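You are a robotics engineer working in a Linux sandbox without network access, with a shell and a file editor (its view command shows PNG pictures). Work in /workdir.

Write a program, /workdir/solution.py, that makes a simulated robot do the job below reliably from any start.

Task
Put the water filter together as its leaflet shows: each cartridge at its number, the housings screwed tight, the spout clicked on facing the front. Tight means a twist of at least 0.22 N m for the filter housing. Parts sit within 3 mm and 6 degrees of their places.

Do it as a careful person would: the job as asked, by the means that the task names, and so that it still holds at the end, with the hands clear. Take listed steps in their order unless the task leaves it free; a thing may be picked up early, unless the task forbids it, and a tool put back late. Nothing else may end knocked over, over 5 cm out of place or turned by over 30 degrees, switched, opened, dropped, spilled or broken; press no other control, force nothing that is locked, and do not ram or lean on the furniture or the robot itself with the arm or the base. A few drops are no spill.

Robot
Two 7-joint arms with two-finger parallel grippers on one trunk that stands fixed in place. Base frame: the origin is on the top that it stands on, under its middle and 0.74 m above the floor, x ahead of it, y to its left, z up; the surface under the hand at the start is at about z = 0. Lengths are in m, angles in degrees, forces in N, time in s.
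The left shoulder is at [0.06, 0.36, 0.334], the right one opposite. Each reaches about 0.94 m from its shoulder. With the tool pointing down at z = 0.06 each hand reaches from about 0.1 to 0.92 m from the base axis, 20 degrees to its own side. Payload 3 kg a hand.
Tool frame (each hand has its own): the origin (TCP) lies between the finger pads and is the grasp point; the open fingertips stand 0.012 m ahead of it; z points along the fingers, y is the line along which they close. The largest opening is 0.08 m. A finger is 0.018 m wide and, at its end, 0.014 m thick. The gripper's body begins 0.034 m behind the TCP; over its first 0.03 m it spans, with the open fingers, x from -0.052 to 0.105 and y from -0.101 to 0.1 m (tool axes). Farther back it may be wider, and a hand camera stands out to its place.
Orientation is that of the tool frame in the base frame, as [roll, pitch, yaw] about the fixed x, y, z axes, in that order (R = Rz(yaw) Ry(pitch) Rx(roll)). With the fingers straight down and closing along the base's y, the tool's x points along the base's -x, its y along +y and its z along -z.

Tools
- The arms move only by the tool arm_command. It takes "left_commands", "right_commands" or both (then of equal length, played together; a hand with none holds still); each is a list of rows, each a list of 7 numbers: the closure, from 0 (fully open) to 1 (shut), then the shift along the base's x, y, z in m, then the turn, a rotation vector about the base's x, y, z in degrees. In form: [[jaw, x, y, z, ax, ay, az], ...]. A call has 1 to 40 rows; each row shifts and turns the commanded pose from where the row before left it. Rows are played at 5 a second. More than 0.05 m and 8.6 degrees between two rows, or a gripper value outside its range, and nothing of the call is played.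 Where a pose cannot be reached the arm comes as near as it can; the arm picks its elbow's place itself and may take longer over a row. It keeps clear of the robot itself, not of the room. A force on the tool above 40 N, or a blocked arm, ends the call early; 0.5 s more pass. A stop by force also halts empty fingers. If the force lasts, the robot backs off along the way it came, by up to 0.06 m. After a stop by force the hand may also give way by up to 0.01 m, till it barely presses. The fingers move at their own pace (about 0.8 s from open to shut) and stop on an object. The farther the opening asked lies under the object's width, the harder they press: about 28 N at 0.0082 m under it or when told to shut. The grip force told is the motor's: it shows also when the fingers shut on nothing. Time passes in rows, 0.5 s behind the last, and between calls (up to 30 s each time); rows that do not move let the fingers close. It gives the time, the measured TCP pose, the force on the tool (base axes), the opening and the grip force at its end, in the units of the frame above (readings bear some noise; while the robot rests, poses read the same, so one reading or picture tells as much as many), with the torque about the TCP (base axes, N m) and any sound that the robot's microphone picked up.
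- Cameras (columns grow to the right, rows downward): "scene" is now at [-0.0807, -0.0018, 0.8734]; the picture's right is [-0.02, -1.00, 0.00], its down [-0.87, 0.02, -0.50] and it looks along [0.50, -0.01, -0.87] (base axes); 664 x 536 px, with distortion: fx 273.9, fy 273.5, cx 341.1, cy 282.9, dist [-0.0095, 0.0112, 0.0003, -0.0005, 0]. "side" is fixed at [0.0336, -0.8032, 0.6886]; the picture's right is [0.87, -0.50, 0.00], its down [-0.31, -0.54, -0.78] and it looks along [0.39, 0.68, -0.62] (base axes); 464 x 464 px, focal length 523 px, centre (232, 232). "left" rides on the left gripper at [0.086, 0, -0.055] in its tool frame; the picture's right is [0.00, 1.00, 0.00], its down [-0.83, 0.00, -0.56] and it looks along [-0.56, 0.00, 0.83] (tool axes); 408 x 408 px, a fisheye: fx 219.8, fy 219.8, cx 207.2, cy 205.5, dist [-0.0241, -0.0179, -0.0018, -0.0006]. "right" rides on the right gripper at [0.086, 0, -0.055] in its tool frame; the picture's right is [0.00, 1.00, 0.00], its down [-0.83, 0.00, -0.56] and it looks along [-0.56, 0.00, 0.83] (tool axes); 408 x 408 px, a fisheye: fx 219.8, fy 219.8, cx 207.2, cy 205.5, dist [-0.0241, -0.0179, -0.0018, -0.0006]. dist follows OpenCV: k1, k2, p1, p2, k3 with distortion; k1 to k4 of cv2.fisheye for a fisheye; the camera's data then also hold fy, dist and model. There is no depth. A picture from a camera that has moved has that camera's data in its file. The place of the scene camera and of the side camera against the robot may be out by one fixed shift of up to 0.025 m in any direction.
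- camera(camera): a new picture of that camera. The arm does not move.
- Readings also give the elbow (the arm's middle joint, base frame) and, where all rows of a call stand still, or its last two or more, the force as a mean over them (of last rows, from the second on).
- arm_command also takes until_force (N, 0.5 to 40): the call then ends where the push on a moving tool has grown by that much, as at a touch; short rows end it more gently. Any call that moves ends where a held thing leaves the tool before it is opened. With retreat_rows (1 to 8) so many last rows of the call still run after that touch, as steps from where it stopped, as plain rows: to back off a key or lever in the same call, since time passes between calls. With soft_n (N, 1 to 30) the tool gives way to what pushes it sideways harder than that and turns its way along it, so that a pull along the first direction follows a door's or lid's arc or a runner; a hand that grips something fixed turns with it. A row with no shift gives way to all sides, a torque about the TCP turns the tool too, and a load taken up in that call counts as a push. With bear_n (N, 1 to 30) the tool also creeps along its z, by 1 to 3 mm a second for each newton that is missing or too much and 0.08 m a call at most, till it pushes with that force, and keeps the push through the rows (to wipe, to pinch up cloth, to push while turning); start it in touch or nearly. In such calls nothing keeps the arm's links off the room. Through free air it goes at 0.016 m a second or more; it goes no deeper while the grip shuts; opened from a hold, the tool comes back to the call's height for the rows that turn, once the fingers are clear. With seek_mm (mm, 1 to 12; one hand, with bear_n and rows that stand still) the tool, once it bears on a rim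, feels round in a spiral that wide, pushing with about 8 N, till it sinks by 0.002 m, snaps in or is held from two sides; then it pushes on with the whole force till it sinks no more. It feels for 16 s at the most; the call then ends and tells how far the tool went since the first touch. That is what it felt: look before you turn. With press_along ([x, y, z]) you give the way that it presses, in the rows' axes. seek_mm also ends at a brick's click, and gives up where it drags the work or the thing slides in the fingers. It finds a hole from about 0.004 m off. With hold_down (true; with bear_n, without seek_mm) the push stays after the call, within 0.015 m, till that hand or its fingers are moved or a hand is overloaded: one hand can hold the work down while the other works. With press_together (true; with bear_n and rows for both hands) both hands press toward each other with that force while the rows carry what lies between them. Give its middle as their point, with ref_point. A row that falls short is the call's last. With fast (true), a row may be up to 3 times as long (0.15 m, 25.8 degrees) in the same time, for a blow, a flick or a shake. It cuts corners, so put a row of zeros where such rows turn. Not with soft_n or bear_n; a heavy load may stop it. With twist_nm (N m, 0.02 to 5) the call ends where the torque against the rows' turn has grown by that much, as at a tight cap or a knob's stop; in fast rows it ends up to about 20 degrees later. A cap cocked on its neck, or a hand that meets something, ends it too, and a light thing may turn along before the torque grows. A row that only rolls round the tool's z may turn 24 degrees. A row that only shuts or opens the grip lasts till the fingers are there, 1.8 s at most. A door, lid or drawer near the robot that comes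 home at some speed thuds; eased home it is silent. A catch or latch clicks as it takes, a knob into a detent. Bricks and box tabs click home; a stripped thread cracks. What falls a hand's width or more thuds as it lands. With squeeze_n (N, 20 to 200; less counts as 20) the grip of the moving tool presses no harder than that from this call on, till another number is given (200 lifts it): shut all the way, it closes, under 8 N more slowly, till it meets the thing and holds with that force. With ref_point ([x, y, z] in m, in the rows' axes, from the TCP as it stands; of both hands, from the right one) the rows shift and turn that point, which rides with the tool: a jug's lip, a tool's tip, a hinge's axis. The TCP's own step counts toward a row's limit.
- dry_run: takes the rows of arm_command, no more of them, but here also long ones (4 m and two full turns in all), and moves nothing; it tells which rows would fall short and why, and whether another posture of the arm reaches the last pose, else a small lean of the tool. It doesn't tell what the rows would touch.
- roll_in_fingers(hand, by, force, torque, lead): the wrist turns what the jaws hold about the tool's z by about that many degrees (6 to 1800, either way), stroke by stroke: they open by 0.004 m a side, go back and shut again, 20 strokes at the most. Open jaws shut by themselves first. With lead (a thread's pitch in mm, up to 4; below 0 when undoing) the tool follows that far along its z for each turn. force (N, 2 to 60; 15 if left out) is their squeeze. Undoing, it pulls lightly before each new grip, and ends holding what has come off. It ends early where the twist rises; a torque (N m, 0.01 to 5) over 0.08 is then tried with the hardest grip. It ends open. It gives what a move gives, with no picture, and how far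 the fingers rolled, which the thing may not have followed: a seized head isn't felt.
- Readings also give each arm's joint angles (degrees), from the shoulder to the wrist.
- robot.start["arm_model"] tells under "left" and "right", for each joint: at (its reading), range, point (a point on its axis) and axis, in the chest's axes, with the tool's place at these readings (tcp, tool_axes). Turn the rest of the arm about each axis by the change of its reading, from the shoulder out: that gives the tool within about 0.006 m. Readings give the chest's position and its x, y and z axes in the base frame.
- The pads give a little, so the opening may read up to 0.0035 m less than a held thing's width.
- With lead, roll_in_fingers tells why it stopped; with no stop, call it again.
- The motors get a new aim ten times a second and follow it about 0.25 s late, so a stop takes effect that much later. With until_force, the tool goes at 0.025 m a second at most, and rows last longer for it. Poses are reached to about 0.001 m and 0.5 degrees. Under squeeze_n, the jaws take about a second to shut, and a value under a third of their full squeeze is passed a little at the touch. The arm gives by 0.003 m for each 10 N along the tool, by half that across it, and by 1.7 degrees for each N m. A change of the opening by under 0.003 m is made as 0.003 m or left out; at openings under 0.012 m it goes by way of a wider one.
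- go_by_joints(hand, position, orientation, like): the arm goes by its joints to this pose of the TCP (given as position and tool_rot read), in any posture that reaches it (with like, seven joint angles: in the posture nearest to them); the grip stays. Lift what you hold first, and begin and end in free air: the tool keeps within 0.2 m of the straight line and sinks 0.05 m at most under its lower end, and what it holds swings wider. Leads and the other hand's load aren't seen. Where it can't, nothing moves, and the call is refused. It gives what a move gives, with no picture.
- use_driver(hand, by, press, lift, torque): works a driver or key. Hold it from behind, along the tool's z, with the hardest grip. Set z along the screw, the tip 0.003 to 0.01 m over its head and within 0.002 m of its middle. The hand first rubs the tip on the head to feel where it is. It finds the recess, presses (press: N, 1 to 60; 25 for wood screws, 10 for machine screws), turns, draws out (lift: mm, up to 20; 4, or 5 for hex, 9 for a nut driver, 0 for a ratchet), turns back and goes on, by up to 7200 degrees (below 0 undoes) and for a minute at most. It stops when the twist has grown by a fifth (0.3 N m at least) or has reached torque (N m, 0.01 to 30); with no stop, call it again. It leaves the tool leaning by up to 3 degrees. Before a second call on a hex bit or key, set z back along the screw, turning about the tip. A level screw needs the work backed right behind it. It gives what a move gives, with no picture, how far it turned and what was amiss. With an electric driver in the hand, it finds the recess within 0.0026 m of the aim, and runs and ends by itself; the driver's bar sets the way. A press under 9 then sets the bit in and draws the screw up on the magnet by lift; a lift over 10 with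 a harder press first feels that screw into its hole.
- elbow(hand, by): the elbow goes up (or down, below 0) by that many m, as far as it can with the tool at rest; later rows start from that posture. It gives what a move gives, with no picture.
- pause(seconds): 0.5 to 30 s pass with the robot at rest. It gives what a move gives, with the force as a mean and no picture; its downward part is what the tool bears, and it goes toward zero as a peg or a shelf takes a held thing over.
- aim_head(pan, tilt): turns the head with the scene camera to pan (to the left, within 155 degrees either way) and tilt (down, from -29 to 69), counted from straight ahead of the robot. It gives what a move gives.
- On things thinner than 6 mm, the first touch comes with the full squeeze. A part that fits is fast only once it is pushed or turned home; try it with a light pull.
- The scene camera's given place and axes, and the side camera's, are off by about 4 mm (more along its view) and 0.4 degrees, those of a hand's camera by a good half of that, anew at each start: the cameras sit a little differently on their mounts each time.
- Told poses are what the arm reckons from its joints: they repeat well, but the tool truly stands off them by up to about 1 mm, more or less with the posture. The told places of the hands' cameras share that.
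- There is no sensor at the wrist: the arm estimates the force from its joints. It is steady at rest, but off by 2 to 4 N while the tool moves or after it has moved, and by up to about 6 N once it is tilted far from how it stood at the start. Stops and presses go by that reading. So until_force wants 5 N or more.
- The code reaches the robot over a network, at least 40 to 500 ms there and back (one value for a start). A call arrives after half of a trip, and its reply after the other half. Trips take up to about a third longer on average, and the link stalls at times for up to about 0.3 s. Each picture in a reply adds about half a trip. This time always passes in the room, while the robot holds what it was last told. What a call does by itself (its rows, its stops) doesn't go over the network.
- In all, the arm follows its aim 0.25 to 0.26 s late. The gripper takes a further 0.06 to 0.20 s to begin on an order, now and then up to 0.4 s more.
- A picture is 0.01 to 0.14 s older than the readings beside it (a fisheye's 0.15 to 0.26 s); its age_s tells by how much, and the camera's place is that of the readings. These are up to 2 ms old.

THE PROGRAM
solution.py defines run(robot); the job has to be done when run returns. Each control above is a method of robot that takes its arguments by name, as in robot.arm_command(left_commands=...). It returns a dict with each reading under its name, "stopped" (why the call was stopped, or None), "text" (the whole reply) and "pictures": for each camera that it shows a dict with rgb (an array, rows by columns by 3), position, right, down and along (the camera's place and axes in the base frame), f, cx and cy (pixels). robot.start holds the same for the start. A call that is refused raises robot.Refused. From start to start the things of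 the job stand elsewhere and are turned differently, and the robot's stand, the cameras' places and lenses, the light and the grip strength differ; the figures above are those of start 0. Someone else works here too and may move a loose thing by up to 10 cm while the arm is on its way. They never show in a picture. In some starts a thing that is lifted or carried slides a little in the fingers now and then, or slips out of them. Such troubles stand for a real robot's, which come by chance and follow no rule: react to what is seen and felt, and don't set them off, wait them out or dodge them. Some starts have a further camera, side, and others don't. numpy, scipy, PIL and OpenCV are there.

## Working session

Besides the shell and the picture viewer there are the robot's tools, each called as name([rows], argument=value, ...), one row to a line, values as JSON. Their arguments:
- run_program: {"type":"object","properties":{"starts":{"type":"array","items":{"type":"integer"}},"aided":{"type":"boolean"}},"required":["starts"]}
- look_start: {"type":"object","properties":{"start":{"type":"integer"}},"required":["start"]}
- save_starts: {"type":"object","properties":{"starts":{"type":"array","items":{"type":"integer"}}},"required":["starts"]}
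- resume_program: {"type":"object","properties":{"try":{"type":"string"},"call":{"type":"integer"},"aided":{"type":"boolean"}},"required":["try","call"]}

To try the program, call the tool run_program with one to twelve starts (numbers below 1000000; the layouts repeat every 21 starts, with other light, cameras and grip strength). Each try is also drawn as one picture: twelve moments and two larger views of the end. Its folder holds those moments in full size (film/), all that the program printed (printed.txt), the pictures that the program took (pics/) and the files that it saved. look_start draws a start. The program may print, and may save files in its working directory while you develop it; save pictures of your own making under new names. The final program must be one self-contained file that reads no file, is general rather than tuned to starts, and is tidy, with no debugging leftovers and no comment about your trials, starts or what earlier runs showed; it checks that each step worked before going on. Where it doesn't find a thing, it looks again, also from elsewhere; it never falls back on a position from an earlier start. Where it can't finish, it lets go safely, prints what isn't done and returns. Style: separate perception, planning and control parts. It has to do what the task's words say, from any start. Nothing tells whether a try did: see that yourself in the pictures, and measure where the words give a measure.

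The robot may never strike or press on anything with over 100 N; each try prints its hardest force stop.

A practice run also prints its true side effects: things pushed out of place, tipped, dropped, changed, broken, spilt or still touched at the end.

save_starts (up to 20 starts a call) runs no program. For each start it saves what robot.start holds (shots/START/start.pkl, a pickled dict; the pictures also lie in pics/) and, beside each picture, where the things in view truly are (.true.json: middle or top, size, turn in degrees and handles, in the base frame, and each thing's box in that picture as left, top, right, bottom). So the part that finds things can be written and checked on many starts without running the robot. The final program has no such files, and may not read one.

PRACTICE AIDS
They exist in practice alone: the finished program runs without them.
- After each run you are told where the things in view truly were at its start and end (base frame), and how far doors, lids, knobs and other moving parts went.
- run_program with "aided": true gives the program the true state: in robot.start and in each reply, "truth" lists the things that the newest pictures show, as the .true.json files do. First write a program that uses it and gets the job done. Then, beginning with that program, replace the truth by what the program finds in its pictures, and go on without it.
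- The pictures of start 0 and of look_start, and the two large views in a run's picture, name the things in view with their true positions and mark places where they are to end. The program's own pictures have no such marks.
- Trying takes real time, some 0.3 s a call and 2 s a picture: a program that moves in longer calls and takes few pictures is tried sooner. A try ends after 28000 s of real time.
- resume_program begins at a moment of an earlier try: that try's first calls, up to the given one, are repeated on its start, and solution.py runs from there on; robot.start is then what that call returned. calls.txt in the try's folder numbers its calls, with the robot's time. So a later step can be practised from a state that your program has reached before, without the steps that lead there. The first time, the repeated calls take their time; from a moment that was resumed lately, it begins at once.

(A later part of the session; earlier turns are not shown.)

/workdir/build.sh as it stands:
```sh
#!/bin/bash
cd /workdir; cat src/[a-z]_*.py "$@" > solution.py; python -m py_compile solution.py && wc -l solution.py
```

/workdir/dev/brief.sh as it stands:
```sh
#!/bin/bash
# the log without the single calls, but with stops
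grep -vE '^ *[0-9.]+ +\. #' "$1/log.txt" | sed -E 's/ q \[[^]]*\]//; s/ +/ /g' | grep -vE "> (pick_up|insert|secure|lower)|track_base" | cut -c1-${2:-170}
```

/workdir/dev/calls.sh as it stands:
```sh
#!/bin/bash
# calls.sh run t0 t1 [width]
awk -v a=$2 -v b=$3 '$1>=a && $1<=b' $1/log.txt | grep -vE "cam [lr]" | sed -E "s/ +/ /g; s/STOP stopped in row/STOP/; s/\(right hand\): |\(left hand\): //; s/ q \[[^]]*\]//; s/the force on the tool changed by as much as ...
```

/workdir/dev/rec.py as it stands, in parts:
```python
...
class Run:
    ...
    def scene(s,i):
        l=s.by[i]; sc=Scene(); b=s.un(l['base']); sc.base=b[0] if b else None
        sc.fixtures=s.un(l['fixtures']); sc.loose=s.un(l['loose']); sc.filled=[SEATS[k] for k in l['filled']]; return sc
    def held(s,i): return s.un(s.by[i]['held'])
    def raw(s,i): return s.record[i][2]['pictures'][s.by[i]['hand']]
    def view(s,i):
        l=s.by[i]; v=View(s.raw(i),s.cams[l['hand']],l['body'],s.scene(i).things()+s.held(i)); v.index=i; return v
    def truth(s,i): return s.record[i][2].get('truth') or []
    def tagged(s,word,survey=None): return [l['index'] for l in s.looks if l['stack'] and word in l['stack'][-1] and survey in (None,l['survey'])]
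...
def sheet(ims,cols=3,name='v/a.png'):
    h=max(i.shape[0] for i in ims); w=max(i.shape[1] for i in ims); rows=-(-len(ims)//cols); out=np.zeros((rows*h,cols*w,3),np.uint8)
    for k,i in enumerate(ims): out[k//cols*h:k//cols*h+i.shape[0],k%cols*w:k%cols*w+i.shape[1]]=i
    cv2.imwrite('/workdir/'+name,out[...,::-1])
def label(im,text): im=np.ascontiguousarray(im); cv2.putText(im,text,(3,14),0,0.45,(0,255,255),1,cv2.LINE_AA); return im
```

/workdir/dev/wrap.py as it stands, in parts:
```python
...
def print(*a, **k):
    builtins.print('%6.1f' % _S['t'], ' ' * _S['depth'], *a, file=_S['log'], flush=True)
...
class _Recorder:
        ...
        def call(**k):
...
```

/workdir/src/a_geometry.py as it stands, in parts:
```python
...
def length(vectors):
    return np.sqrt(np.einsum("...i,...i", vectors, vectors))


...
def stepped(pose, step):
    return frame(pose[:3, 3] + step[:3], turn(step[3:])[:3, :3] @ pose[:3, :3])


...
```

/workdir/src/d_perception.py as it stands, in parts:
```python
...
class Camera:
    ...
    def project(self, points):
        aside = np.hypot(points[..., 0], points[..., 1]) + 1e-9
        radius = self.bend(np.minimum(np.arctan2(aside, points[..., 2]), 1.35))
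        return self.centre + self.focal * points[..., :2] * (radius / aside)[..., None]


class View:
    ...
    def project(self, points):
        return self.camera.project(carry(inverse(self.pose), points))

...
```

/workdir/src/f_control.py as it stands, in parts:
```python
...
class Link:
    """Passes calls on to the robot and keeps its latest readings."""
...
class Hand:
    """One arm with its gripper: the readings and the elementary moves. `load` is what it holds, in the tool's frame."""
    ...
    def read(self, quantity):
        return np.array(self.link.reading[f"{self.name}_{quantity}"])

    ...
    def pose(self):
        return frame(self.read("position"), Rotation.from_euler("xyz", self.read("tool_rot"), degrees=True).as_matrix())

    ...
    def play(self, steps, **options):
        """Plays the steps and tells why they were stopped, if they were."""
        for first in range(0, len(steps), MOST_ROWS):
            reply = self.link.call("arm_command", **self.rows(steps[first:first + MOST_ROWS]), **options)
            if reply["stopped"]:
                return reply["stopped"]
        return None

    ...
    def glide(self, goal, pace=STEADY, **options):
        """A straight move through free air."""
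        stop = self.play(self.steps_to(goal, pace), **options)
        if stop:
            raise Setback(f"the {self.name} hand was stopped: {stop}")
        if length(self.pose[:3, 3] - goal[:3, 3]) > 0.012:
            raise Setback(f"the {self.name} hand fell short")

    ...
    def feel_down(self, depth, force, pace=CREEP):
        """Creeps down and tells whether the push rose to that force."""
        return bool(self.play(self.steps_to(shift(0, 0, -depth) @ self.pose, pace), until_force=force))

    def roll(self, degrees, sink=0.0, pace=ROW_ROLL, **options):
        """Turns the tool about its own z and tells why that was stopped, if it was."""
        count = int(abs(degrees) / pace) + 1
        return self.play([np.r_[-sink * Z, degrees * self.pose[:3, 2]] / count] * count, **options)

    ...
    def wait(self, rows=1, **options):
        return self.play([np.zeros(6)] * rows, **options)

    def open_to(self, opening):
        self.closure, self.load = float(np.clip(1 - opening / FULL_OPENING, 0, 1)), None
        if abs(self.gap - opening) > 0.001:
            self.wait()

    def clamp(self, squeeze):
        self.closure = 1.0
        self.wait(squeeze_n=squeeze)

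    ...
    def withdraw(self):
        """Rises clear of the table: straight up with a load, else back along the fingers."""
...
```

```bash
cd /workdir && cat > dev/q5.py <<'E'
exec(open('/workdir/dev/rec.py').read())
ims=[]
def crop(R,i,p,h=50,s=3):
    v=R.view(i); c=v.project(np.array(p)).astype(int); im=np.pad(R.raw(i)['rgb'],((h,h),(h,h),(0,0)))[c[1]:c[1]+2*h,c[0]:c[0]+2*h]
    return label(cv2.resize(im,(300,300),interpolation=cv2.INTER_CUBIC),'%d'%i)
R=Run('runs/026_start6')
P=np.array([0.741,0.499,0.017])
c=sorted(R.by,key=lambda i:length(R.by[i]['tool'][:3,3]-P)+(i<140))[:2]
for i in c: ims.append(crop(R,i,P,25))
R=Run('runs/026_start5')
for w in ('cartridge 1','cartridge 2','cartridge 3'):
    idx=R.tagged('pick_up '+w)
    for i in idx[:2]:
        t=[t for t in R.scene(i).loose if t.kind.name==w][0]; ims.append(crop(R,i,t.middle,45 if i==idx[0] else 75))
    i=idx[2]; ims.append(crop(R,i,R.held(i)[0].middle,75))
sheet(ims,4)
E
OPENBLAS_NUM_THREADS=1 python dev/q5.py 2>&1 | tail -5
```

```text
(no output)
```

View /workdir/v/a.png

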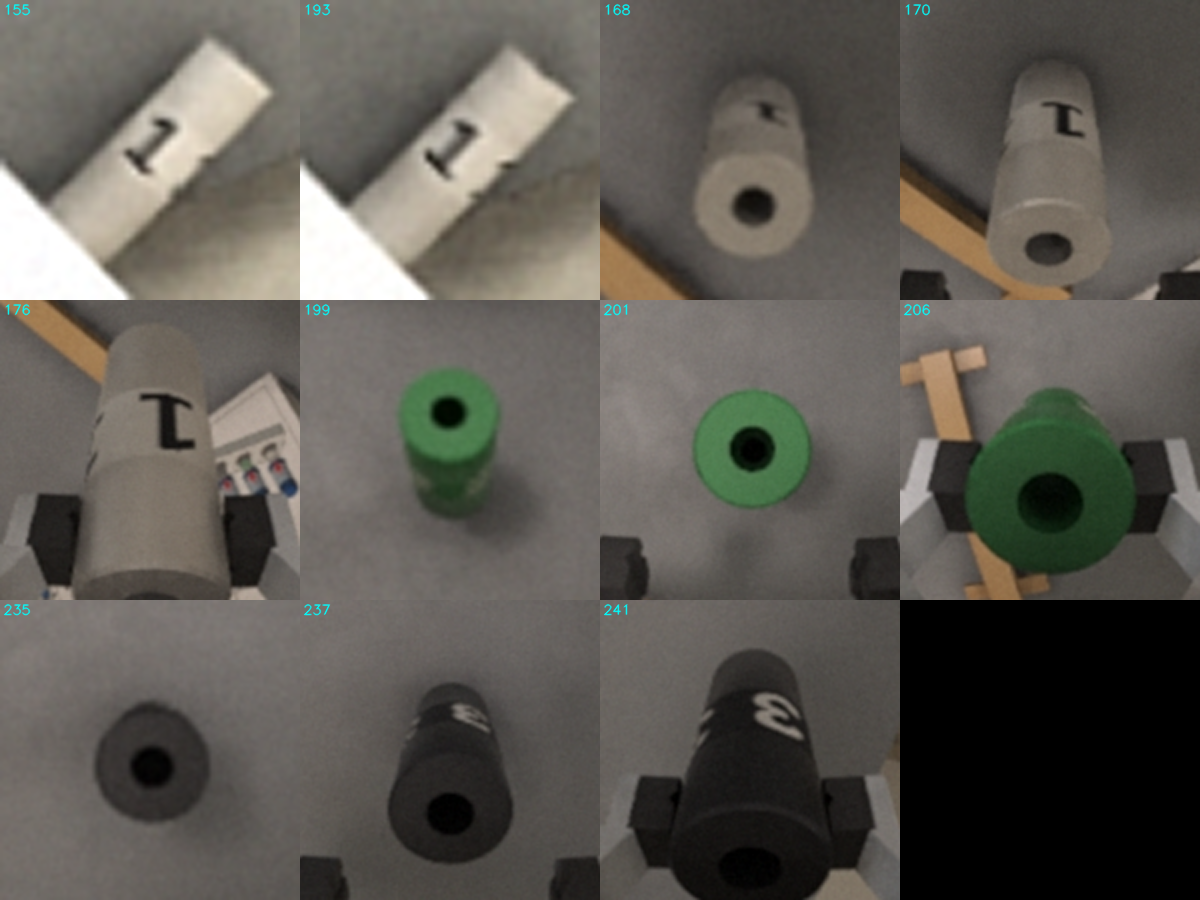

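```bash
cd /workdir && dev/calls.sh runs/026_start1 148 160 185; dev/brief.sh runs/026_start1 150 | awk '$1>=159 && $1<=240 || $1=="ring"' | grep -E "ring" | sed -n '4,30p'; echo; dev/calls.sh runs/026_start5 180 193 185;  dev/brief.sh runs/026_start5 150 | grep -A14 -m2 "= find_parts" | grep -E "^ ring" | tail -2
```

```text
 149.4 . #86 arm l 8 x [-0.4 0.1 -89.6 1. -0.2 -0.] -> [342.6 115.3 94.5] [179.4 -1. 74.7] F [-0.7 0.7 2.7] Mz 0.03 gap 4.6 19.7 
 149.4 = check_load in tool [0.7 -23.5 10.9] [0.1 1.1] ring at [320.3 122.3 83.3] lean 1.0 | err [0.3 0.3 0.3] tt 1 (0.1s)
 149.4 = track_base base at [319.7 107.1 30.] lean 0.0 yaw -0.2 | err [-0.3 0.1 0.] tt 0 yaw 0.0 (0.1s)
 151.4 . #88 arm l 5 x [-0.5 0.2 -20.1 -1. -0.3 0.] -> [341.5 115.3 73.9] [179.3 0.1 74.6] F [1.6 0.3 1.2] Mz 0.12 gap 4.6 19.7 
 152.2 . #89 arm l 1 x [0.4 0.2 0.4 0.1 -0.4 0.1] -> [342.3 115.3 74.9] [178.9 -0.1 74.6] F [0.6 0.5 1.7] Mz -0.04 gap 4.6 19.8 
 152.9 . #90 arm l 1 x [-0.2 0.2 -0.4 0. -0. 0.1] -> [342.3 115.4 74.9] [178.9 -0.1 74.6] F [0.5 0.5 1.7] Mz -0.05 gap 4.6 20.3 
 153.7 . #91 arm l 1 x [-0.2 0.1 -0.4 0. -0. 0.1] -> [341.4 115.3 73.7] [178.9 -0.1 74.6] F [0.9 0.6 1.8] Mz -0.01 gap 4.6 19.9 
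 154.5 . #92 arm l 1 x [0.5 0.2 0.6 0. -0. 0.1] -> [342.2 116.5 74.6] [178.9 -0.1 74.6] F [-0.2 0.2 1.9] Mz -0.07 gap 4.6 20.0 
 155.3 . #93 arm l 1 x [-0.1 -0.8 -0.2 0. -0. 0.1] -> [342.4 115.5 74.8] [178.9 -0.1 74.6] F [-0.5 0.4 2.4] Mz 0.08 gap 4.6 19.9 
 156.1 . #94 arm l 1 x [-0.3 -0. -0.3 0. -0. 0.1] -> [341.2 115.1 74.1] [178.8 -0.1 75.1] F [-1. 0.4 1.7] Mz -0.03 gap 4.6 19.5 
 156.9 . #95 arm l 1 x [0.7 0.3 0.2 0. 0.1 -0.3] -> [342.3 115.5 74.2] [178.9 -0.1 74.6] F [-0.4 0.9 1.5] Mz -0.06 gap 4.6 19.9 
 158.2 . #96 arm l 1 x [0] -> [342.3 115.4 74.2] [178.9 -0.1 74.6] F [-0.4 0.8 1.5] Mz -0.05 gap 9.2 0.0 
 159.6 . #97 arm l 4 x [-1.7 0.3 87.8 0] -> [340.6 116. 161.8] [178.8 -0.1 74.6] F [0.1 -0.5 1.] Mz -0.08 gap 9.2 0.1 
 159.6 > secure ring 2
 159.6 = track_base base at [319.2 107.3 30.] lean 0.0 yaw -0.2 | err [-0.8 0.3 0.] tt 0 yaw 0.0 (0.1s)
 159.6 = inspect None (0.2s)
 159.6 ring 2: the part is not on its seat
 159.6 > recover 
 159.6 > survey 
 159.6 ring 2: the part is not on its seat
 ring at [305.5 332.6 20.5] lean 0.0 | err [ 0.5 -1.4 -0.5] true tilt 0
 195.2 = track ring at [305.4 332.9 20.5] lean 0.0 | err [ 0.4 -1.1 -0.5] true tilt 0 (0.1s)
 198.5 = track ring at [305.6 332.9 20.5] lean 0.0 | err [ 0.6 -1.1 -0.5] true tilt 0 (0.1s)
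 210.2 = check_load in tool [ -4.2 -23.5 11.8] [24.8 -0. ] ring at [351.2 286.3 170.3] lean 1.8 | err [ 31.2 73.3 129.3] true tilt 0 (0.1s)
 211.9 = check_load in tool [ -3.3 -23.5 11.6] [24.7 0.5] ring at [319. 121.7 173. ] lean 0.7 | err [ -1. -91.3 132. ] true tilt 0 (0.1s)
 214.4 = check_load in tool [ -4.4 -23.5 11.3] [25.2 1.2] ring at [321.2 121.1 82. ] lean 0.8 | err [ 1.2 -91.9 41. ] true tilt 0 (0.1s)
 224.1 = inspect off [-0. 0.2 1.2] ring at [318.4 122.2 41.7] lean 0.6 | err [ -1.6 -90.8 0.7] true tilt 0 (0.2s)
 224.1 > smooth ring 2
 237.8 = inspect off [ 0.3 0.3 -0. ] ring at [319.4 122.8 40.5] lean 2.2 | err [ -0.6 -90.2 -0.5] true tilt 0 (0.2s)
 237.8 > complete ring 3
 237.8 ring 3: no ring is within reach
 ring at [419.1 147.1 2.5] lean 0.0 | err [ 99.1 -65.9 -38.5] true tilt 0

 181.9 . #105 arm l 10 x [-0. -0. 150] -> [349.1 198.8 180.9] [179.7 0.1 90.3] F [1.1 -1.8 -0.9] Mz 0.07 gap 4.8 21.0 
 181.9 = check_load in tool [0.4 -23.5 10.1] [0.8 -0.5] ring at [325.7 199. 170.7] lean 1.2 | err [-0.3 0. -0.3] tt 0 (0.1s)
 181.9 = next_place <left [343.5 -118.1 76.4] tilt 1 yaw -90 cost 205> True (0.1s)
 181.9 > insert ring 3 <left [343.5 -118.1 76.4] tilt 1 yaw -90 cost 205>
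 184.5 . #107 go_ l -> [343.2 -118.6 181.8] [-179.6 -0.8 89.9] F [-0.3 -1.5 -0.5] Mz 0.1 gap 4.8 20.7 
 184.5 = check_load in tool [0.4 -23.5 10.] [1.2 -0.3] ring at [319.6 -118. 172.] lean 0.4 | err [-0.4 0. -0.] tt 1 (0.1s)
 184.5 = track_base base at [320.5 -42.8 30.] lean 0.0 yaw -0.1 | err [0.5 0.2 -0.] tt 0 yaw 0.0 (0.1s)
 187.5 . #110 arm l 8 x [0.7 0.3 -89.4 0.4 -0.1 0.] -> [344.3 -118.4 93.] [-179.6 -1.3 89.9] F [-0.3 -2.1 -0.3] Mz 0.14 gap 4.8 20.9 
 187.5 = check_load in tool [1.2 -23.5 9.5] [0.5 0.9] ring at [320.8 -116.9 83.7] lean 1.5 | err [-0.2 1.1 0.7] tt 1 (0.1s)
 187.5 = track_base base at [320.1 -42.8 30.] lean 0.0 yaw -0.1 | err [0.1 0.2 0.] tt 0 yaw 0.0 (0.1s)
 189.5 . #112 arm l 5 x [-1. -0.5 -20.1 -0.8 -1.3 -0.] -> [343.5 -118.5 73.] [179.1 -0.3 90.] F [-0.3 -1.4 -0.8] Mz 0.17 gap 4.8 21.4 
 190.6 . #113 arm l 1 x [0] -> [343.5 -118.5 72.7] [179.1 -0.3 90.] F [-0.2 -1.3 -0.7] Mz 0.18 gap 9.4 0.0 
 192.0 . #114 arm l 4 x [-1.4 -0.5 89.3 0] -> [342.2 -118.6 161.7] [179.1 -0.3 90.] F [0.7 -2.9 -2.2] Mz 0.01 gap 9.4 0.0 
 192.0 > secure ring 3
 192.0 = track_base base at [320.4 -43.3 30.] lean 0.0 yaw -0.1 | err [0.4 -0.3 0.] tt 0 yaw 0.0 (0.1s)
 192.0 = inspect None (0.2s)
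 192.0 ring 3: the part is not on its seat
 192.0 > recover 
 192.0 > survey 
 ring at [472. 196.7 20.5] lean 0.0 | err [ 1. -0.3 -0.5] true tilt 0
 ring at [425.1 -45.3 2.5] lean 0.0 | err [ 0.1 -1.3 -0.5] true tilt 180
```

```bash
cd /workdir && cat > dev/q5.py <<'E'
exec(open('/workdir/dev/rec.py').read())
ims=[]
for run,ii in (('026_start1',(87,98)),('026_start5',(111,115))):
    R=Run('runs/'+run)
    for i in ii:
        ims.append(label(cv2.resize(R.raw(i)['rgb'][100:330,90:320],(460,460),interpolation=cv2.INTER_CUBIC),'%s %d'%(run,i)))
        print([(x['centre'],x['tilt']) for x in R.truth(i) if 'sealing' in x['name']])
sheet(ims,2)
E
OPENBLAS_NUM_THREADS=1 python dev/q5.py 2>&1 | tail -5
```

```text
[([0.305, 0.334, 0.021], 0), ([0.32, 0.122, 0.083], 1), ([0.32, 0.213, 0.041], 0)]
[([0.305, 0.334, 0.021], 0), ([0.316, 0.123, 0.15], 1), ([0.32, 0.213, 0.041], 0)]
[([0.321, -0.118, 0.083], 1), ([0.32, -0.029, 0.041], 0), ([0.321, 0.061, 0.041], 0)]
[([0.317, -0.119, 0.152], 0), ([0.32, -0.029, 0.041], 0), ([0.321, 0.061, 0.041], 0)]
```

View /workdir/v/a.png

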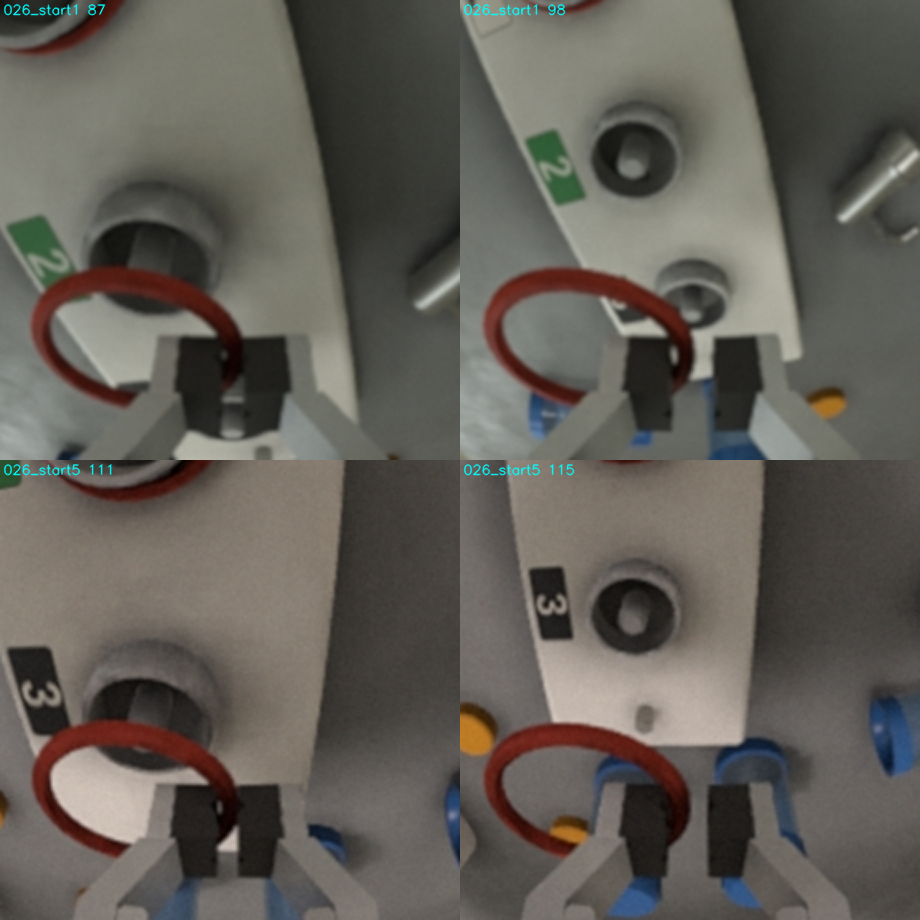

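```bash
cd /workdir && cat > dev/x2.py <<'E'


def run(robot):
    link = Link(robot); hand = Hand("left", link)
    def show(tag):
        rep = link.call("camera", camera="left"); p = hand.pose[:3, 3]
        x = min((x for x in rep["truth"] if "sealing" in x["name"]), key=lambda x: length((x["centre"] - p)[:2]))
        print(tag, "tool", (p * 1e3).round(1), "gap", hand.gap, "ring", x["centre"], x["tilt"])
    show("start")
    hand.wait(5); show("waited")
    hand.clamp(20); show("clamped")
    hand.open_to(0.0095); show("reopened")
    hand.open_to(0.014); show("wider")
    hand.open_to(0.02); show("wider")
E
./build.sh dev/x2.py; grep -n "" runs/026_start1/calls.txt | sed -n '95,99p' | cut -c1-120;  grep -n "" runs/026_start5/calls.txt | sed -n '112,116p' | cut -c1-120
```

```text
1968 solution.py
95:95 156.9 s arm_command
96:96 158.2 s arm_command
97:97 159.6 s arm_command
98:98 159.7 s camera
99:99 162.3 s go_by_joints
112:112 189.5 s arm_command
113:113 190.6 s arm_command
114:114 192.0 s arm_command
115:115 192.2 s camera
116:116 194.7 s go_by_joints
```

resume_program(try="026_start1", call=96, aided=true)

```text
start 1: the program ran to its end; ended at 165 s after 11 calls; force stops 0; side effects: filter seal2 is still touched; picture: runs/031_start1/film.png
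truly, at the start (base frame, m): sealing ring middle [0.305, 0.334, 0.021], turned -90.0 degrees; sediment cartridge middle [0.482, 0.476, 0.048], turned 4.0 degrees; end cap middle [0.392, -0.191, 0.007], turned -169.0 degrees; sealing ring middle [0.377, 0.334, 0.021], turned -90.0 degrees; carbon cartridge middle [0.221, 0.409, 0.048], turned -56.0 degrees; end cap middle [0.205, -0.322, 0.007], turned -39.0 degrees; sealing ring middle [0.449, 0.333, 0.021], turned -90.0 degrees; block cartridge middle [0.328, 0.419, 0.048], turned -41.0 degrees; end cap middle [0.532, -0.186, 0.007], turned 53.0 degrees; filter housing middle [0.191, -0.11, 0.026], turned -18.0 degrees; filter housing middle [0.315, -0.122, 0.052], turned -59.0 degrees; filter housing middle [0.562, -0.051, 0.052], turned -45.0 degrees; filter spout middle [0.452, 0.036, 0.01], turned -83.0 degrees; filter leaflet middle [0.638, 0.23, 0.133], turned -87.0 degrees; water filter base middle [0.32, 0.107, 0.03], turned -90.0 degrees; seal rest middle [0.377, 0.334, 0.009], turned -90.0 degrees
truly, at the end (base frame, m): sealing ring middle [0.305, 0.334, 0.021], turned -90.0 degrees; sediment cartridge middle [0.482, 0.476, 0.048], turned 4.0 degrees; end cap middle [0.392, -0.191, 0.007], turned -169.0 degrees; sealing ring middle [0.313, 0.124, 0.062], turned -105.0 degrees; carbon cartridge middle [0.221, 0.409, 0.048], turned -56.0 degrees; end cap middle [0.205, -0.322, 0.007], turned -39.0 degrees; sealing ring middle [0.32, 0.213, 0.041], turned -29.0 degrees; block cartridge middle [0.328, 0.419, 0.048], turned -41.0 degrees; end cap middle [0.532, -0.186, 0.007], turned 53.0 degrees; filter housing middle [0.191, -0.11, 0.026], turned -18.0 degrees; filter housing middle [0.315, -0.122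, 0.052], turned -59.0 degrees; filter housing middle [0.562, -0.051, 0.052], turned -45.0 degrees; filter spout middle [0.452, 0.036, 0.01], turned -83.0 degrees; water filter base middle [0.32, 0.107, 0.03], turned -90.0 degrees; seal rest middle [0.377, 0.333, 0.009], turned -90.0 degrees; filter leaflet middle [0.638, 0.23, 0.133], turned -87.0 degrees
start tool [342.4 115.5  74.1] gap 0.0092 ring [0.318, 0.122, 0.062] 1
waited tool [342.4 115.6  74.1] gap 0.0092 ring [0.318, 0.122, 0.062] 1
clamped tool [342.4 115.5  74. ] gap 0.0046 ring [0.32, 0.122, 0.062] 1
reopened tool [342.4 115.5  73.9] gap 0.0092 ring [0.318, 0.122, 0.062] 1
wider tool [342.3 115.5  73.9] gap 0.0143 ring [0.316, 0.123, 0.062] 1
wider tool [342.3 115.4  74.4] gap 0.0203 ring [0.313, 0.124, 0.062] 1
```

```bash
cd /workdir && cat > dev/x2.py <<'E'


def run(robot):
    link = Link(robot); hand = Hand("left", link)
    def show(tag):
        rep = link.call("camera", camera="left"); p = hand.pose[:3, 3]
        x = min((x for x in rep["truth"] if "sealing" in x["name"]), key=lambda x: length((x["centre"] - p)[:2]))
        print(tag, "tool", (p * 1e3).round(1), "gap", hand.gap, "ring", x["centre"], x["tilt"])
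    T = hand.pose; ax, ay = T[:3, 0], T[:3, 1]; O = np.zeros(3)
    hand.feel_down(0.005, 7); show("tap"); hand.glide(T)
    for name, d in (("x", np.r_[0.004 * ax, O]), ("y", np.r_[0.004 * ay, O]), ("z", np.r_[0.008 * Z, O]), ("roll", np.r_[O, 8 * Z]), ("pitch", np.r_[0.001 * Z, 8 * ay]), ("tilt", np.r_[0.001 * Z, 8 * ax])):
        hand.play([d, -d, -d * (name != "z"), d * (name != "z"), d, -d]); show(name)
E
./build.sh dev/x2.py
```

```text
1966 solution.py
```

resume_program(try="026_start1", call=96, aided=true)

```text
start 1: the program ran to its end; ended at 172 s after 15 calls; force stops 2, the hardest at 40 N; side effects: none; picture: runs/032_start1/film.png
truly, at the start (base frame, m): sealing ring middle [0.305, 0.334, 0.021], turned -90.0 degrees; sediment cartridge middle [0.482, 0.476, 0.048], turned 4.0 degrees; end cap middle [0.392, -0.191, 0.007], turned -169.0 degrees; sealing ring middle [0.377, 0.334, 0.021], turned -90.0 degrees; carbon cartridge middle [0.221, 0.409, 0.048], turned -56.0 degrees; end cap middle [0.205, -0.322, 0.007], turned -39.0 degrees; sealing ring middle [0.449, 0.333, 0.021], turned -90.0 degrees; block cartridge middle [0.328, 0.419, 0.048], turned -41.0 degrees; end cap middle [0.532, -0.186, 0.007], turned 53.0 degrees; filter housing middle [0.191, -0.11, 0.026], turned -18.0 degrees; filter housing middle [0.315, -0.122, 0.052], turned -59.0 degrees; filter housing middle [0.562, -0.051, 0.052], turned -45.0 degrees; filter spout middle [0.452, 0.036, 0.01], turned -83.0 degrees; filter leaflet middle [0.638, 0.23, 0.133], turned -87.0 degrees; water filter base middle [0.32, 0.107, 0.03], turned -90.0 degrees; seal rest middle [0.377, 0.334, 0.009], turned -90.0 degrees
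truly, at the end (base frame, m): sealing ring middle [0.305, 0.334, 0.021], turned -90.0 degrees; sediment cartridge middle [0.482, 0.476, 0.048], turned 4.0 degrees; end cap middle [0.392, -0.191, 0.007], turned -169.0 degrees; sealing ring middle [0.32, 0.123, 0.048], turned -115.0 degrees; carbon cartridge middle [0.221, 0.409, 0.048], turned -56.0 degrees; end cap middle [0.205, -0.322, 0.007], turned -39.0 degrees; sealing ring middle [0.32, 0.213, 0.041], turned -29.0 degrees; block cartridge middle [0.328, 0.419, 0.048], turned -41.0 degrees; end cap middle [0.532, -0.186, 0.007], turned 53.0 degrees; filter housing middle [0.191, -0.11, 0.026], turned -18.0 degrees; filter housing middle [0.315, -0.122, 0.052], turned -59.0 degrees; filter housing middle [0.562, -0.051, 0.052], turned -45.0 degrees; filter spout middle [0.452, 0.036, 0.01], turned -83.0 degrees; water filter base middle [0.32, 0.107, 0.03], turned -90.0 degrees; seal rest middle [0.377, 0.333, 0.009], turned -90.0 degrees; filter leaflet middle [0.638, 0.23, 0.133], turned -87.0 degrees
tap tool [343.2 115.4  70.4] gap 0.0092 ring [0.319, 0.122, 0.059] 1
x tool [341.6 116.1  72.6] gap 0.0092 ring [0.317, 0.123, 0.061] 1
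y tool [342.2 115.3  73. ] gap 0.0092 ring [0.318, 0.122, 0.061] 1
z tool [341.2 116.1  72.7] gap 0.0092 ring [0.317, 0.123, 0.061] 1
roll tool [342.  115.7  72.6] gap 0.0092 ring [0.318, 0.122, 0.061] 1
pitch tool [341.1 114.9  72.9] gap 0.0092 ring [0.317, 0.121, 0.061] 3
tilt tool [341.2 114.8  73. ] gap 0.0092 ring [0.32, 0.123, 0.048] 17
```

```bash
cd /workdir && cat > dev/x2.py <<'E'


def run(robot):
    link = Link(robot); hand = Hand("left", link)
    def show(tag):
        rep = link.call("camera", camera="left"); p = hand.pose[:3, 3]
        x = min((x for x in rep["truth"] if "sealing" in x["name"]), key=lambda x: length((x["centre"] - p)[:2]))
        print(tag, "tool", (p * 1e3).round(1), "gap", hand.gap, "ring", x["centre"], x["tilt"])
    T = hand.pose; u = -T[:3, 1]
    show("start")
    hand.glide(stepped(T, np.r_[-0.005 * u, 6 * np.cross(Z, u)]), 0.003); show("aside")
    print(hand.feel_down(0.01, 5)); show("down")
    hand.glide(T, 0.003); show("back")
    hand.withdraw(); show("up")
E
./build.sh dev/x2.py
```

```text
1968 solution.py
```

resume_program(try="026_start5", call=113, aided=true)

```text
start 5: the program ran to its end; ended at 197 s after 9 calls; force stops 0; side effects: none; picture: runs/033_start5/film.png
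truly, at the start (base frame, m): sealing ring middle [0.327, 0.199, 0.021], turned -91.0 degrees; sediment cartridge middle [0.413, 0.285, 0.048], turned -106.0 degrees; end cap middle [0.241, -0.348, 0.007], turned 11.0 degrees; sealing ring middle [0.399, 0.198, 0.021], turned -91.0 degrees; carbon cartridge middle [0.236, 0.307, 0.048], turned 165.0 degrees; end cap middle [0.187, -0.227, 0.007], turned 93.0 degrees; sealing ring middle [0.471, 0.197, 0.021], turned -91.0 degrees; block cartridge middle [0.332, 0.479, 0.048], turned 36.0 degrees; end cap middle [0.218, -0.506, 0.007], turned 27.0 degrees; filter housing middle [0.299, -0.277, 0.052], turned -105.0 degrees; filter housing middle [0.387, -0.263, 0.052], turned -87.0 degrees; filter housing middle [0.518, -0.205, 0.026], turned 15.0 degrees; filter spout middle [0.485, -0.11, 0.031], turned -143.0 degrees; filter leaflet middle [0.641, 0.067, 0.133], turned -91.0 degrees; seal rest middle [0.399, 0.198, 0.009], turned -91.0 degrees
truly, at the end (base frame, m): sealing ring middle [0.324, -0.118, 0.051], turned -88.0 degrees; sediment cartridge middle [0.413, 0.285, 0.048], turned -106.0 degrees; end cap middle [0.241, -0.348, 0.007], turned 11.0 degrees; sealing ring middle [0.32, -0.029, 0.041], turned -107.0 degrees; carbon cartridge middle [0.236, 0.307, 0.048], turned 165.0 degrees; end cap middle [0.187, -0.227, 0.007], turned 93.0 degrees; sealing ring middle [0.321, 0.061, 0.041], turned -137.0 degrees; block cartridge middle [0.332, 0.479, 0.048], turned 36.0 degrees; end cap middle [0.218, -0.506, 0.007], turned 27.0 degrees; filter housing middle [0.299, -0.277, 0.052], turned -105.0 degrees; filter housing middle [0.387, -0.263, 0.052], turned -87.0 degrees; filter housing middle [0.518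, -0.205, 0.026], turned 15.0 degrees; filter spout middle [0.485, -0.11, 0.031], turned -143.0 degrees; water filter base middle [0.32, -0.043, 0.03], turned -90.0 degrees; filter leaflet middle [0.641, 0.067, 0.133], turned -91.0 degrees; seal rest middle [0.4, 0.198, 0.009], turned -91.0 degrees
start tool [ 343.4 -118.4   72.6] gap 0.0094 ring [0.318, -0.118, 0.063] 0
aside tool [ 348.4 -118.4   72.5] gap 0.0094 ring [0.325, -0.118, 0.06] 6
True
down tool [ 348.8 -118.7   67.8] gap 0.0094 ring [0.324, -0.118, 0.052] 26
back tool [ 343.2 -118.8   73.3] gap 0.0094 ring [0.324, -0.118, 0.051] 25
up tool [ 341.  -118.4  161.4] gap 0.0094 ring [0.324, -0.118, 0.051] 25
```

```bash
cd /workdir && dev/calls.sh runs/026_start5 760 782 175 | sed -E 's/STOP ([0-9]+) the torque.*/STOP \1 twist/'; dev/calls.sh runs/026_start3 805 825 175 | sed -E 's/STOP ([0-9]+) the torque.*/STOP \1 twist/' | head -9
```

```text
 760.6 . #471 arm r 12 x [0. 0. 2. 0.7 -0.3 234.9] -> [315. -26.2 137.8] [-179.3 0.4 29.7] F [-0.8 -1.8 1.2] Mz -0.16 gap 63.1 0.1 
 761.4 . #472 arm r 1 x [0.1 -0.1 -0.6 -0.3 -0.6 0.2] -> [314.9 -26.1 137.8] [-180. 0.2 30.] F [0. -1.5 0.4] Mz -0.03 gap 63.1 0.1 
 762.3 . #473 arm r 1 x [0.2 -0.2 -0.6 0.1 -0.1 0.] -> [314.8 -27. 136.7] [-180. 0.2 30.] F [0.1 -1.7 -0.1] Mz -0.13 gap 63.1 0.1 
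 763.1 . #474 arm r 1 x [0.3 0.6 0.2 0.1 -0.1 0.] -> [315.8 -25.8 136.6] [179.7 -0.2 29.9] F [0.6 -1.9 -0.9] Mz -0.01 gap 63.1 0.1 
 764.0 . #475 arm r 1 x [-0.5 -0.4 0.3 0.1 0.3 0.1] -> [315. -26.1 137.] [-179.8 0. 30.] F [0. -1.8 -1.9] Mz -0.06 gap 63.1 0.0 
 765.7 . #476 arm r 1 x [0] {squeeze_n: 40} -> [315.9 -27.6 137.2] [-179.9 0. 29.8] F [2.7 -5.4 -1.5] Mz -0.12 gap 51.9 41.2 
 768.7 . #477 arm r 16 x [0. 0. -2. -0.2 0.4 -235.] {twist_nm: 0.4} -> [315.7 -27.2 136.] [-179.9 -0.3 -121.] F [-1.2 0.2 -1.7] Mz -0.91 gap 51.8 40.3 STOP 12 twist
 769.8 . #478 arm r 9 x [0. 0. 0. -0. -0.1 -16.] {twist_nm: 0.4} -> [315.7 -27.2 135.9] [-179.8 -0.3 -121.] F [-2.1 -1.2 0.1] Mz 0.19 gap 51.8 40.0 STOP 3 twist
 770.8 . #479 arm r 9 x [0. 0. 0. 0. -0.1 -16.] {twist_nm: 0.4} -> [315.7 -27.2 135.9] [-179.7 -0.3 -121.5] F [1.8 3.9 -4.] Mz -0.45 gap 51.8 39.8 STOP 2 twist
 771.9 . #480 arm r 1 x [0] -> [312.6 -24.8 136.1] [-179.6 -0.3 -121.3] F [-10.8 7.4 -2.] Mz -0.42 gap 61.3 0.1 
 773.1 . #481 arm r 3 x [-0.2 0.6 70] -> [314. -27.3 197.6] [179.5 -0.1 -121.] F [-1.1 -1.4 -28.7] Mz -0.16 gap 62.9 0.4 
 775.1 . #483 arm r 1 x [0] -> [314.4 -26.9 197.7] [179.7 0. -120.9] F [-0.6 -1.5 -22.3] Mz -0.03 gap 51.8 41.1 
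 776.6 . #484 arm r 4 x [0.7 0.6 -18.7 -0.2 -0.3 0.9] {until_force: 9} -> [316.2 -26.4 179.] [179.8 0.2 -120.3] F [-2. -0.9 -20.8] Mz -0.09 gap 51.8 41.6 
 779.8 . #485 arm r 13 x [0. 0. -25. 0] {until_force: 7} -> [316. -26.5 154.6] [179.9 0.1 -120.3] F [-1.2 -1.3 -22.2] Mz 0.03 gap 51.8 40.7 
 781.8 . #486 arm r 3 x [0. -0.2 70] -> [316.8 -25.9 232.7] [-179.8 -0.2 -120.3] F [-1.5 -1.1 -27.1] Mz -0.16 gap 51.8 40.9 
 781.8 housing 2: the part is not on its seat
 781.8 > recover 
 781.8 > survey 
 806.3 . #449 go_ r -> [309.4 -157.5 179.] [179.8 -34.8 -126.2] F [1.1 0.8 1.5] Mz 0.19 gap 69.7 0.1 
 806.3 = track housing at [225.9 -272. 26.] lean 90.0 | err [-1.1 0] tt 90 (0.2s)
 810.4 . #452 arm r 12 x [-46.6 -62.6 -110.5 -0.3 -0. 0.9] -> [262.1 -218.9 67.9] [-179.9 -35.3 -125.2] F [-0.1 0.5 1.1] Mz 0.21 gap 69.7 0.0 
 810.4 = track housing at [226.4 -272.2 26.] lean 90.0 | err [-0.6 -0.2 0.] tt 90 (0.2s)
 813.7 . #454 arm r 10 x [-14.8 -24.4 -39.4 0.3 -0.1 -0.7] {until_force: 9} -> [247.2 -243.5 29.4] [-179.9 -34.7 -125.7] F [-0.1 0.1 2.4] Mz 0.15 gap 69.7 0.0 
 815.6 . #455 arm r 1 x [0] {squeeze_n: 40} -> [247.3 -243.6 29.5] [-179.9 -34.7 -125.7] F [-0.3 0. 2.8] Mz 0.14 gap 51.4 42.5 
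 818.7 . #456 arm r 12 x [61.8 84.9 150] -> [308.8 -158.1 179.2] [-179.9 -34.7 -125.7] F [-0.4 -0.4 -1.1] Mz 0.07 gap 51.4 41.7 
 818.7 = check_load in tool [27.6 0.1 23.3] [-46.9 -0.3] housing at [287.8 -187.3 175.8] lean 89.7 | err [-0.2 -0.3 -0.2] tt 90 (0.2s)
 818.7 = next_place <right [272.1 22.8 131.] tilt -55 yaw 179 cost 243> True (0.0s)
```

```bash
cd /workdir && cat > dev/x2.py <<'E'


def run(robot):
    link = Link(robot); hand = Hand("right", link); hand.closure = 1 - 0.063 / 0.08
    def show(tag):
        rep = link.call("camera", camera="right"); p = hand.pose[:3, 3]
        x = min((x for x in rep["truth"] if "housing" in x["name"]), key=lambda x: length((x["centre"] - p)[:2]))
        b = [x for x in rep["truth"] if "base" in x["name"]]
        print(tag, "tool", (p * 1e3).round(1), hand.read("tool_rot")[2], "gap", hand.gap, "F", hand.read("ft_force"), hand.read("moment")[2], "housing", x["centre"], x["yaw"], [(x["centre"], x["yaw"]) for x in b])
    show("start")
    for k in range(5):
        hand.roll(-3, pace=2); show("back")
    print(hand.play([np.r_[0.004 * Z, 0, 0, 0]] * 6, until_force=10)); show("up")
E
./build.sh dev/x2.py
```

```text
1967 solution.py
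```

resume_program(try="026_start5", call=480, aided=true)

```text
start 5: the program ran to its end; ended at 780 s after 13 calls; force stops 1, the hardest at 62 N; side effects: filter bowl1 is still touched; picture: runs/034_start5/film.png
truly, at the start (base frame, m): sealing ring middle [0.327, 0.199, 0.021], turned -91.0 degrees; sediment cartridge middle [0.413, 0.285, 0.048], turned -106.0 degrees; end cap middle [0.241, -0.348, 0.007], turned 11.0 degrees; sealing ring middle [0.399, 0.198, 0.021], turned -91.0 degrees; carbon cartridge middle [0.236, 0.307, 0.048], turned 165.0 degrees; end cap middle [0.187, -0.227, 0.007], turned 93.0 degrees; sealing ring middle [0.471, 0.197, 0.021], turned -91.0 degrees; block cartridge middle [0.332, 0.479, 0.048], turned 36.0 degrees; end cap middle [0.218, -0.506, 0.007], turned 27.0 degrees; filter housing middle [0.299, -0.277, 0.052], turned -105.0 degrees; filter housing middle [0.387, -0.263, 0.052], turned -87.0 degrees; filter housing middle [0.518, -0.205, 0.026], turned 15.0 degrees; filter spout middle [0.485, -0.11, 0.031], turned -143.0 degrees; filter leaflet middle [0.641, 0.067, 0.133], turned -91.0 degrees; seal rest middle [0.399, 0.198, 0.009], turned -91.0 degrees
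truly, at the end (base frame, m): sealing ring middle [0.317, -0.118, 0.041], turned -179.0 degrees; sediment cartridge middle [0.317, 0.062, 0.086], turned -136.0 degrees; sealing ring middle [0.317, -0.028, 0.041], turned -107.0 degrees; carbon cartridge middle [0.317, -0.028, 0.086], turned 179.0 degrees; end cap middle [0.318, -0.118, 0.132], turned 107.0 degrees; sealing ring middle [0.318, 0.061, 0.04], turned -137.0 degrees; block cartridge middle [0.317, -0.119, 0.086], turned -100.0 degrees; filter housing middle [0.317, -0.028, 0.095], turned -169.0 degrees; filter housing middle [0.318, 0.062, 0.095], turned -48.0 degrees; filter housing middle [0.518, -0.205, 0.026], turned 15.0 degrees; filter spout middle [0.485, -0.11, 0.031], turned -143.0 degrees; water filter base middle [0.317, -0.043, 0.03], turned -90.0 degrees; seal rest middle [0.4, 0.198, 0.009], turned -91.0 degrees; filter leaflet middle [0.641, 0.067, 0.133], turned -91.0 degrees
start tool [312.8 -24.8 136. ] -121.3 gap 0.0613 F [-10.8   7.4  -2. ] -0.42 housing [0.316, -0.027, 0.095] 175.0 [([0.315, -0.042, 0.03], -90.0)]
back tool [313.  -25.1 135.8] -119.0 gap 0.0624 F [-3.3  0.  -2.4] -0.08 housing [0.317, -0.028, 0.095] 177.0 [([0.317, -0.043, 0.03], -90.0)]
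back tool [313.3 -24.8 135.9] -115.9 gap 0.0624 F [-3.5  0.6 -2.2] -0.06 housing [0.317, -0.028, 0.095] -178.0 [([0.317, -0.043, 0.03], -90.0)]
back tool [313.1 -24.8 136. ] -113.0 gap 0.0627 F [-2.  -1.4 -1.1] -0.14 housing [0.317, -0.028, 0.095] -175.0 [([0.317, -0.043, 0.03], -90.0)]
back tool [312.9 -25.1 136. ] -110.1 gap 0.0627 F [-1.3 -3.2 -0.2] -0.19 housing [0.317, -0.028, 0.095] -172.0 [([0.317, -0.043, 0.03], -90.0)]
back tool [312.8 -25.3 136. ] -107.0 gap 0.0627 F [-1.9 -0.9 -1.2] -0.09 housing [0.317, -0.028, 0.095] -169.0 [([0.317, -0.043, 0.03], -90.0)]
stopped in row 2 (right hand): the force on the tool changed by as much as was asked; the commanded pose now lies on the row's line, as far along as the tool got
up tool [312.8 -25.2 135.9] -107.0 gap 0.0627 F [-1.1 -0.4 -2. ] -0.02 housing [0.317, -0.028, 0.095] -169.0 [([0.317, -0.043, 0.03], -90.0)]
```

```bash
cd /workdir && dev/calls.sh runs/026_start3 770 800 165 | sed -E 's/STOP ([0-9]+) the torque.*/STOP \1 twist/' | tail -22; cat > dev/x2.py <<'E'


def run(robot):
    link = Link(robot); hand = Hand("right", link); hand.closure = 1 - 0.063 / 0.08
    def show(tag):
        rep = link.call("camera", camera="right"); p = hand.pose[:3, 3]
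        x = min((x for x in rep["truth"] if "housing" in x["name"]), key=lambda x: length((x["centre"] - p)[:2]))
        b = [x for x in rep["truth"] if "base" in x["name"]]
        print(tag, "tool", (p * 1e3).round(1), hand.read("tool_rot")[2], "gap", hand.gap, "F", hand.read("ft_force"), hand.read("moment")[2], "housing", x["centre"], x["yaw"], [(x["centre"], x["yaw"]) for x in b])
    hand.clamp(40); show("clamp"); hand.open_to(0.063); show("open")
    hand.roll(6, pace=2); show("forward")
    hand.open_to(0.07); show("wider")
    hand.roll(6, pace=2); show("forward")
    print(hand.play([np.r_[0.001 * Z, 0, 0, 0]] * 12, until_force=10)); show("up")
E
./build.sh dev/x2.py
```

```text
 772.8 . #432 arm r 18 x [0. 0. -2.1 0.9 0. -255.] {twist_nm: 0.4} -> [268.4 112.4 135.] [179.8 -0.2 -165.3] F [-2. -5.1 4.] Mz 0.04 gap 52.1 41.9 
 774.4 . #433 arm r 1 x [0] -> [268.4 112.4 135.] [179.8 -0.1 -165.4] F [1. 0.1 1.1] Mz 0.02 gap 63.0 0.1 
 777.7 . #434 arm r 13 x [0. 0. 2. 0.7 -0.8 255.6] -> [269. 112.9 137.4] [-179.8 -0.1 91.] F [-0.1 -0.6 0.7] Mz 0.05 gap 63.0 0.0 
 778.6 . #435 arm r 1 x [0.1 0.1 -0.3 -0.1 -0.2 -0.8] -> [269.3 113.2 137.3] [-179.7 0. 89.6] F [0.1 -0.6 0.2] Mz 0.02 gap 63.0 0.1 
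 780.3 . #436 arm r 1 x [0] {squeeze_n: 40} -> [269. 113.2 137.4] [-179.7 0. 89.6] F [0.4 -0.7 0.6] Mz 0.05 gap 51.7 41.7 
 782.2 . #437 arm r 18 x [0. 0. -2.1 -1.3 0. -255.] {twist_nm: 0.4} -> [268.7 112.3 136.5] [-179.9 0.3 20.8] F [-3.3 0. 1.8] Mz -0.68 gap 51.9 42.0 STOP 7 twist
 783.7 . #438 arm r 9 x [0. 0. 0. -0.1 -0. -16.] {twist_nm: 0.4} -> [269.9 114.3 136.3] [-180. 0.1 18.8] F [0. -7.2 7.] Mz 0.02 gap 51.7 42.0 STOP 4 the force on the
 784.7 . #439 arm r 9 x [0. 0. 0. -0. -0. -16.] {twist_nm: 0.4} -> [269.8 110.8 136.2] [179.9 0.1 19.] F [-0.9 -7.5 5.2] Mz 0.52 gap 51.7 41.9 STOP 2 the force on th
 787.3 . #440 arm r 1 x [0] -> [271.4 102.3 136.1] [-179.7 0.3 19.1] F [3.5 -9.9 3.9] Mz 0.3 gap 61.3 0.0 STOP 1 the force on the tool passed its limit at 67 N (the 
 788.7 . #441 arm r 3 x [0.5 -0.2 70] -> [269.9 105.7 197.6] [-176.4 -0.9 19.] F [-0.6 -0.5 -26.8] Mz 0.02 gap 62.8 0.0 
 790.9 . #442 go_ r -> [268.5 113.5 209.4] [180. 0.1 -29.9] F [-0.3 -0.2 0.3] Mz -0.04 gap 62.8 0.2 
 792.9 . #444 arm r 1 x [0] -> [268.7 112.6 209.4] [-179.9 0.1 -30.] F [-0.2 0. 0.9] Mz -0.08 gap 0.0 31.8 
 795.0 . #445 arm r 7 x [0.5 0.4 -30.4 -0.1 0] {until_force: 9} -> [269.5 114.2 179.2] [180. 0.1 -30.] F [-0.1 -0.4 1.9] Mz 0.1 gap 0.0 31.5 
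 798.3 . #446 arm r 13 x [0. 0. -25. 0] {until_force: 7} -> [269.8 114.1 159.4] [180. 0.1 -30.] F [-1.3 -0.2 1.8] Mz 0.19 gap 0.0 31.6 STOP 13 force
 799.7 . #447 arm r 3 x [0.1 -0.1 70] -> [269.9 113.6 229.3] [-179.9 0.1 -30.] F [-0.7 0.4 -1.2] Mz 0.06 gap 0.0 31.1 
 799.7 = gauge 0.4 (0.2s)
 799.7 > complete housing 2
 799.7 = next_pick <right [247.5 -242.2 28.5] tilt 35 yaw 54 cost 377> (2.5s)
 799.7 > pick_up <right [247.5 -242.2 28.5] tilt 35 yaw 54 cost 377>
1968 solution.py
```

resume_program(try="026_start5", call=480, aided=true)

```text
start 5: the program ran to its end; ended at 781 s after 12 calls; force stops 0; side effects: filter bowl1 is still touched; picture: runs/035_start5/film.png
truly, at the start (base frame, m): sealing ring middle [0.327, 0.199, 0.021], turned -91.0 degrees; sediment cartridge middle [0.413, 0.285, 0.048], turned -106.0 degrees; end cap middle [0.241, -0.348, 0.007], turned 11.0 degrees; sealing ring middle [0.399, 0.198, 0.021], turned -91.0 degrees; carbon cartridge middle [0.236, 0.307, 0.048], turned 165.0 degrees; end cap middle [0.187, -0.227, 0.007], turned 93.0 degrees; sealing ring middle [0.471, 0.197, 0.021], turned -91.0 degrees; block cartridge middle [0.332, 0.479, 0.048], turned 36.0 degrees; end cap middle [0.218, -0.506, 0.007], turned 27.0 degrees; filter housing middle [0.299, -0.277, 0.052], turned -105.0 degrees; filter housing middle [0.387, -0.263, 0.052], turned -87.0 degrees; filter housing middle [0.518, -0.205, 0.026], turned 15.0 degrees; filter spout middle [0.485, -0.11, 0.031], turned -143.0 degrees; filter leaflet middle [0.641, 0.067, 0.133], turned -91.0 degrees; seal rest middle [0.399, 0.198, 0.009], turned -91.0 degrees
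truly, at the end (base frame, m): sealing ring middle [0.316, -0.121, 0.041], turned 179.0 degrees; sediment cartridge middle [0.327, 0.058, 0.086], turned -139.0 degrees; sealing ring middle [0.322, -0.032, 0.04], turned -111.0 degrees; carbon cartridge middle [0.321, -0.032, 0.086], turned 176.0 degrees; end cap middle [0.317, -0.122, 0.132], turned 104.0 degrees; sealing ring middle [0.327, 0.057, 0.04], turned -140.0 degrees; block cartridge middle [0.317, -0.122, 0.086], turned -103.0 degrees; filter housing middle [0.322, -0.032, 0.095], turned 167.0 degrees; filter housing middle [0.327, 0.058, 0.095], turned -51.0 degrees; filter housing middle [0.518, -0.205, 0.026], turned 15.0 degrees; filter spout middle [0.485, -0.11, 0.031], turned -143.0 degrees; water filter base middle [0.321, -0.047, 0.03], turned -93.0 degrees; seal rest middle [0.4, 0.198, 0.009], turned -91.0 degrees; filter leaflet middle [0.641, 0.067, 0.133], turned -91.0 degrees
clamp tool [315.9 -27.3 135.8] -121.2 gap 0.0518 F [-1.6 -0.4 -0.8] -0.77 housing [0.315, -0.028, 0.095] 175.0 [([0.315, -0.043, 0.03], -90.0)]
open tool [312.8 -25.  136.1] -121.1 gap 0.0615 F [-10.    5.7   0. ] -0.32 housing [0.316, -0.028, 0.095] 175.0 [([0.315, -0.043, 0.03], -90.0)]
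forward tool [313.9 -24.6 135.8] -124.2 gap 0.062 F [-5.3  4.6 -1.4] 1.29 housing [0.318, -0.028, 0.095] 172.0 [([0.317, -0.043, 0.03], -91.0)]
wider tool [313.6 -23.6 135.7] -125.1 gap 0.0687 F [-7.5  7.3 -1.3] 0.61 housing [0.32, -0.029, 0.095] 171.0 [([0.32, -0.044, 0.03], -91.0)]
forward tool [315.4 -24.4 135.8] -128.8 gap 0.0696 F [-3.2  4.6 -2.3] 1.7 housing [0.322, -0.03, 0.095] 168.0 [([0.321, -0.045, 0.03], -93.0)]
stopped in row 4 (right hand): the force on the tool changed by as much as was asked; the commanded pose now lies on the row's line, as far along as the tool got
up tool [315.5 -25.4 135.7] -129.9 gap 0.0701 F [-2.2 -1.4 -2.6] -0.05 housing [0.322, -0.032, 0.095] 167.0 [([0.321, -0.047, 0.03], -93.0)]
```

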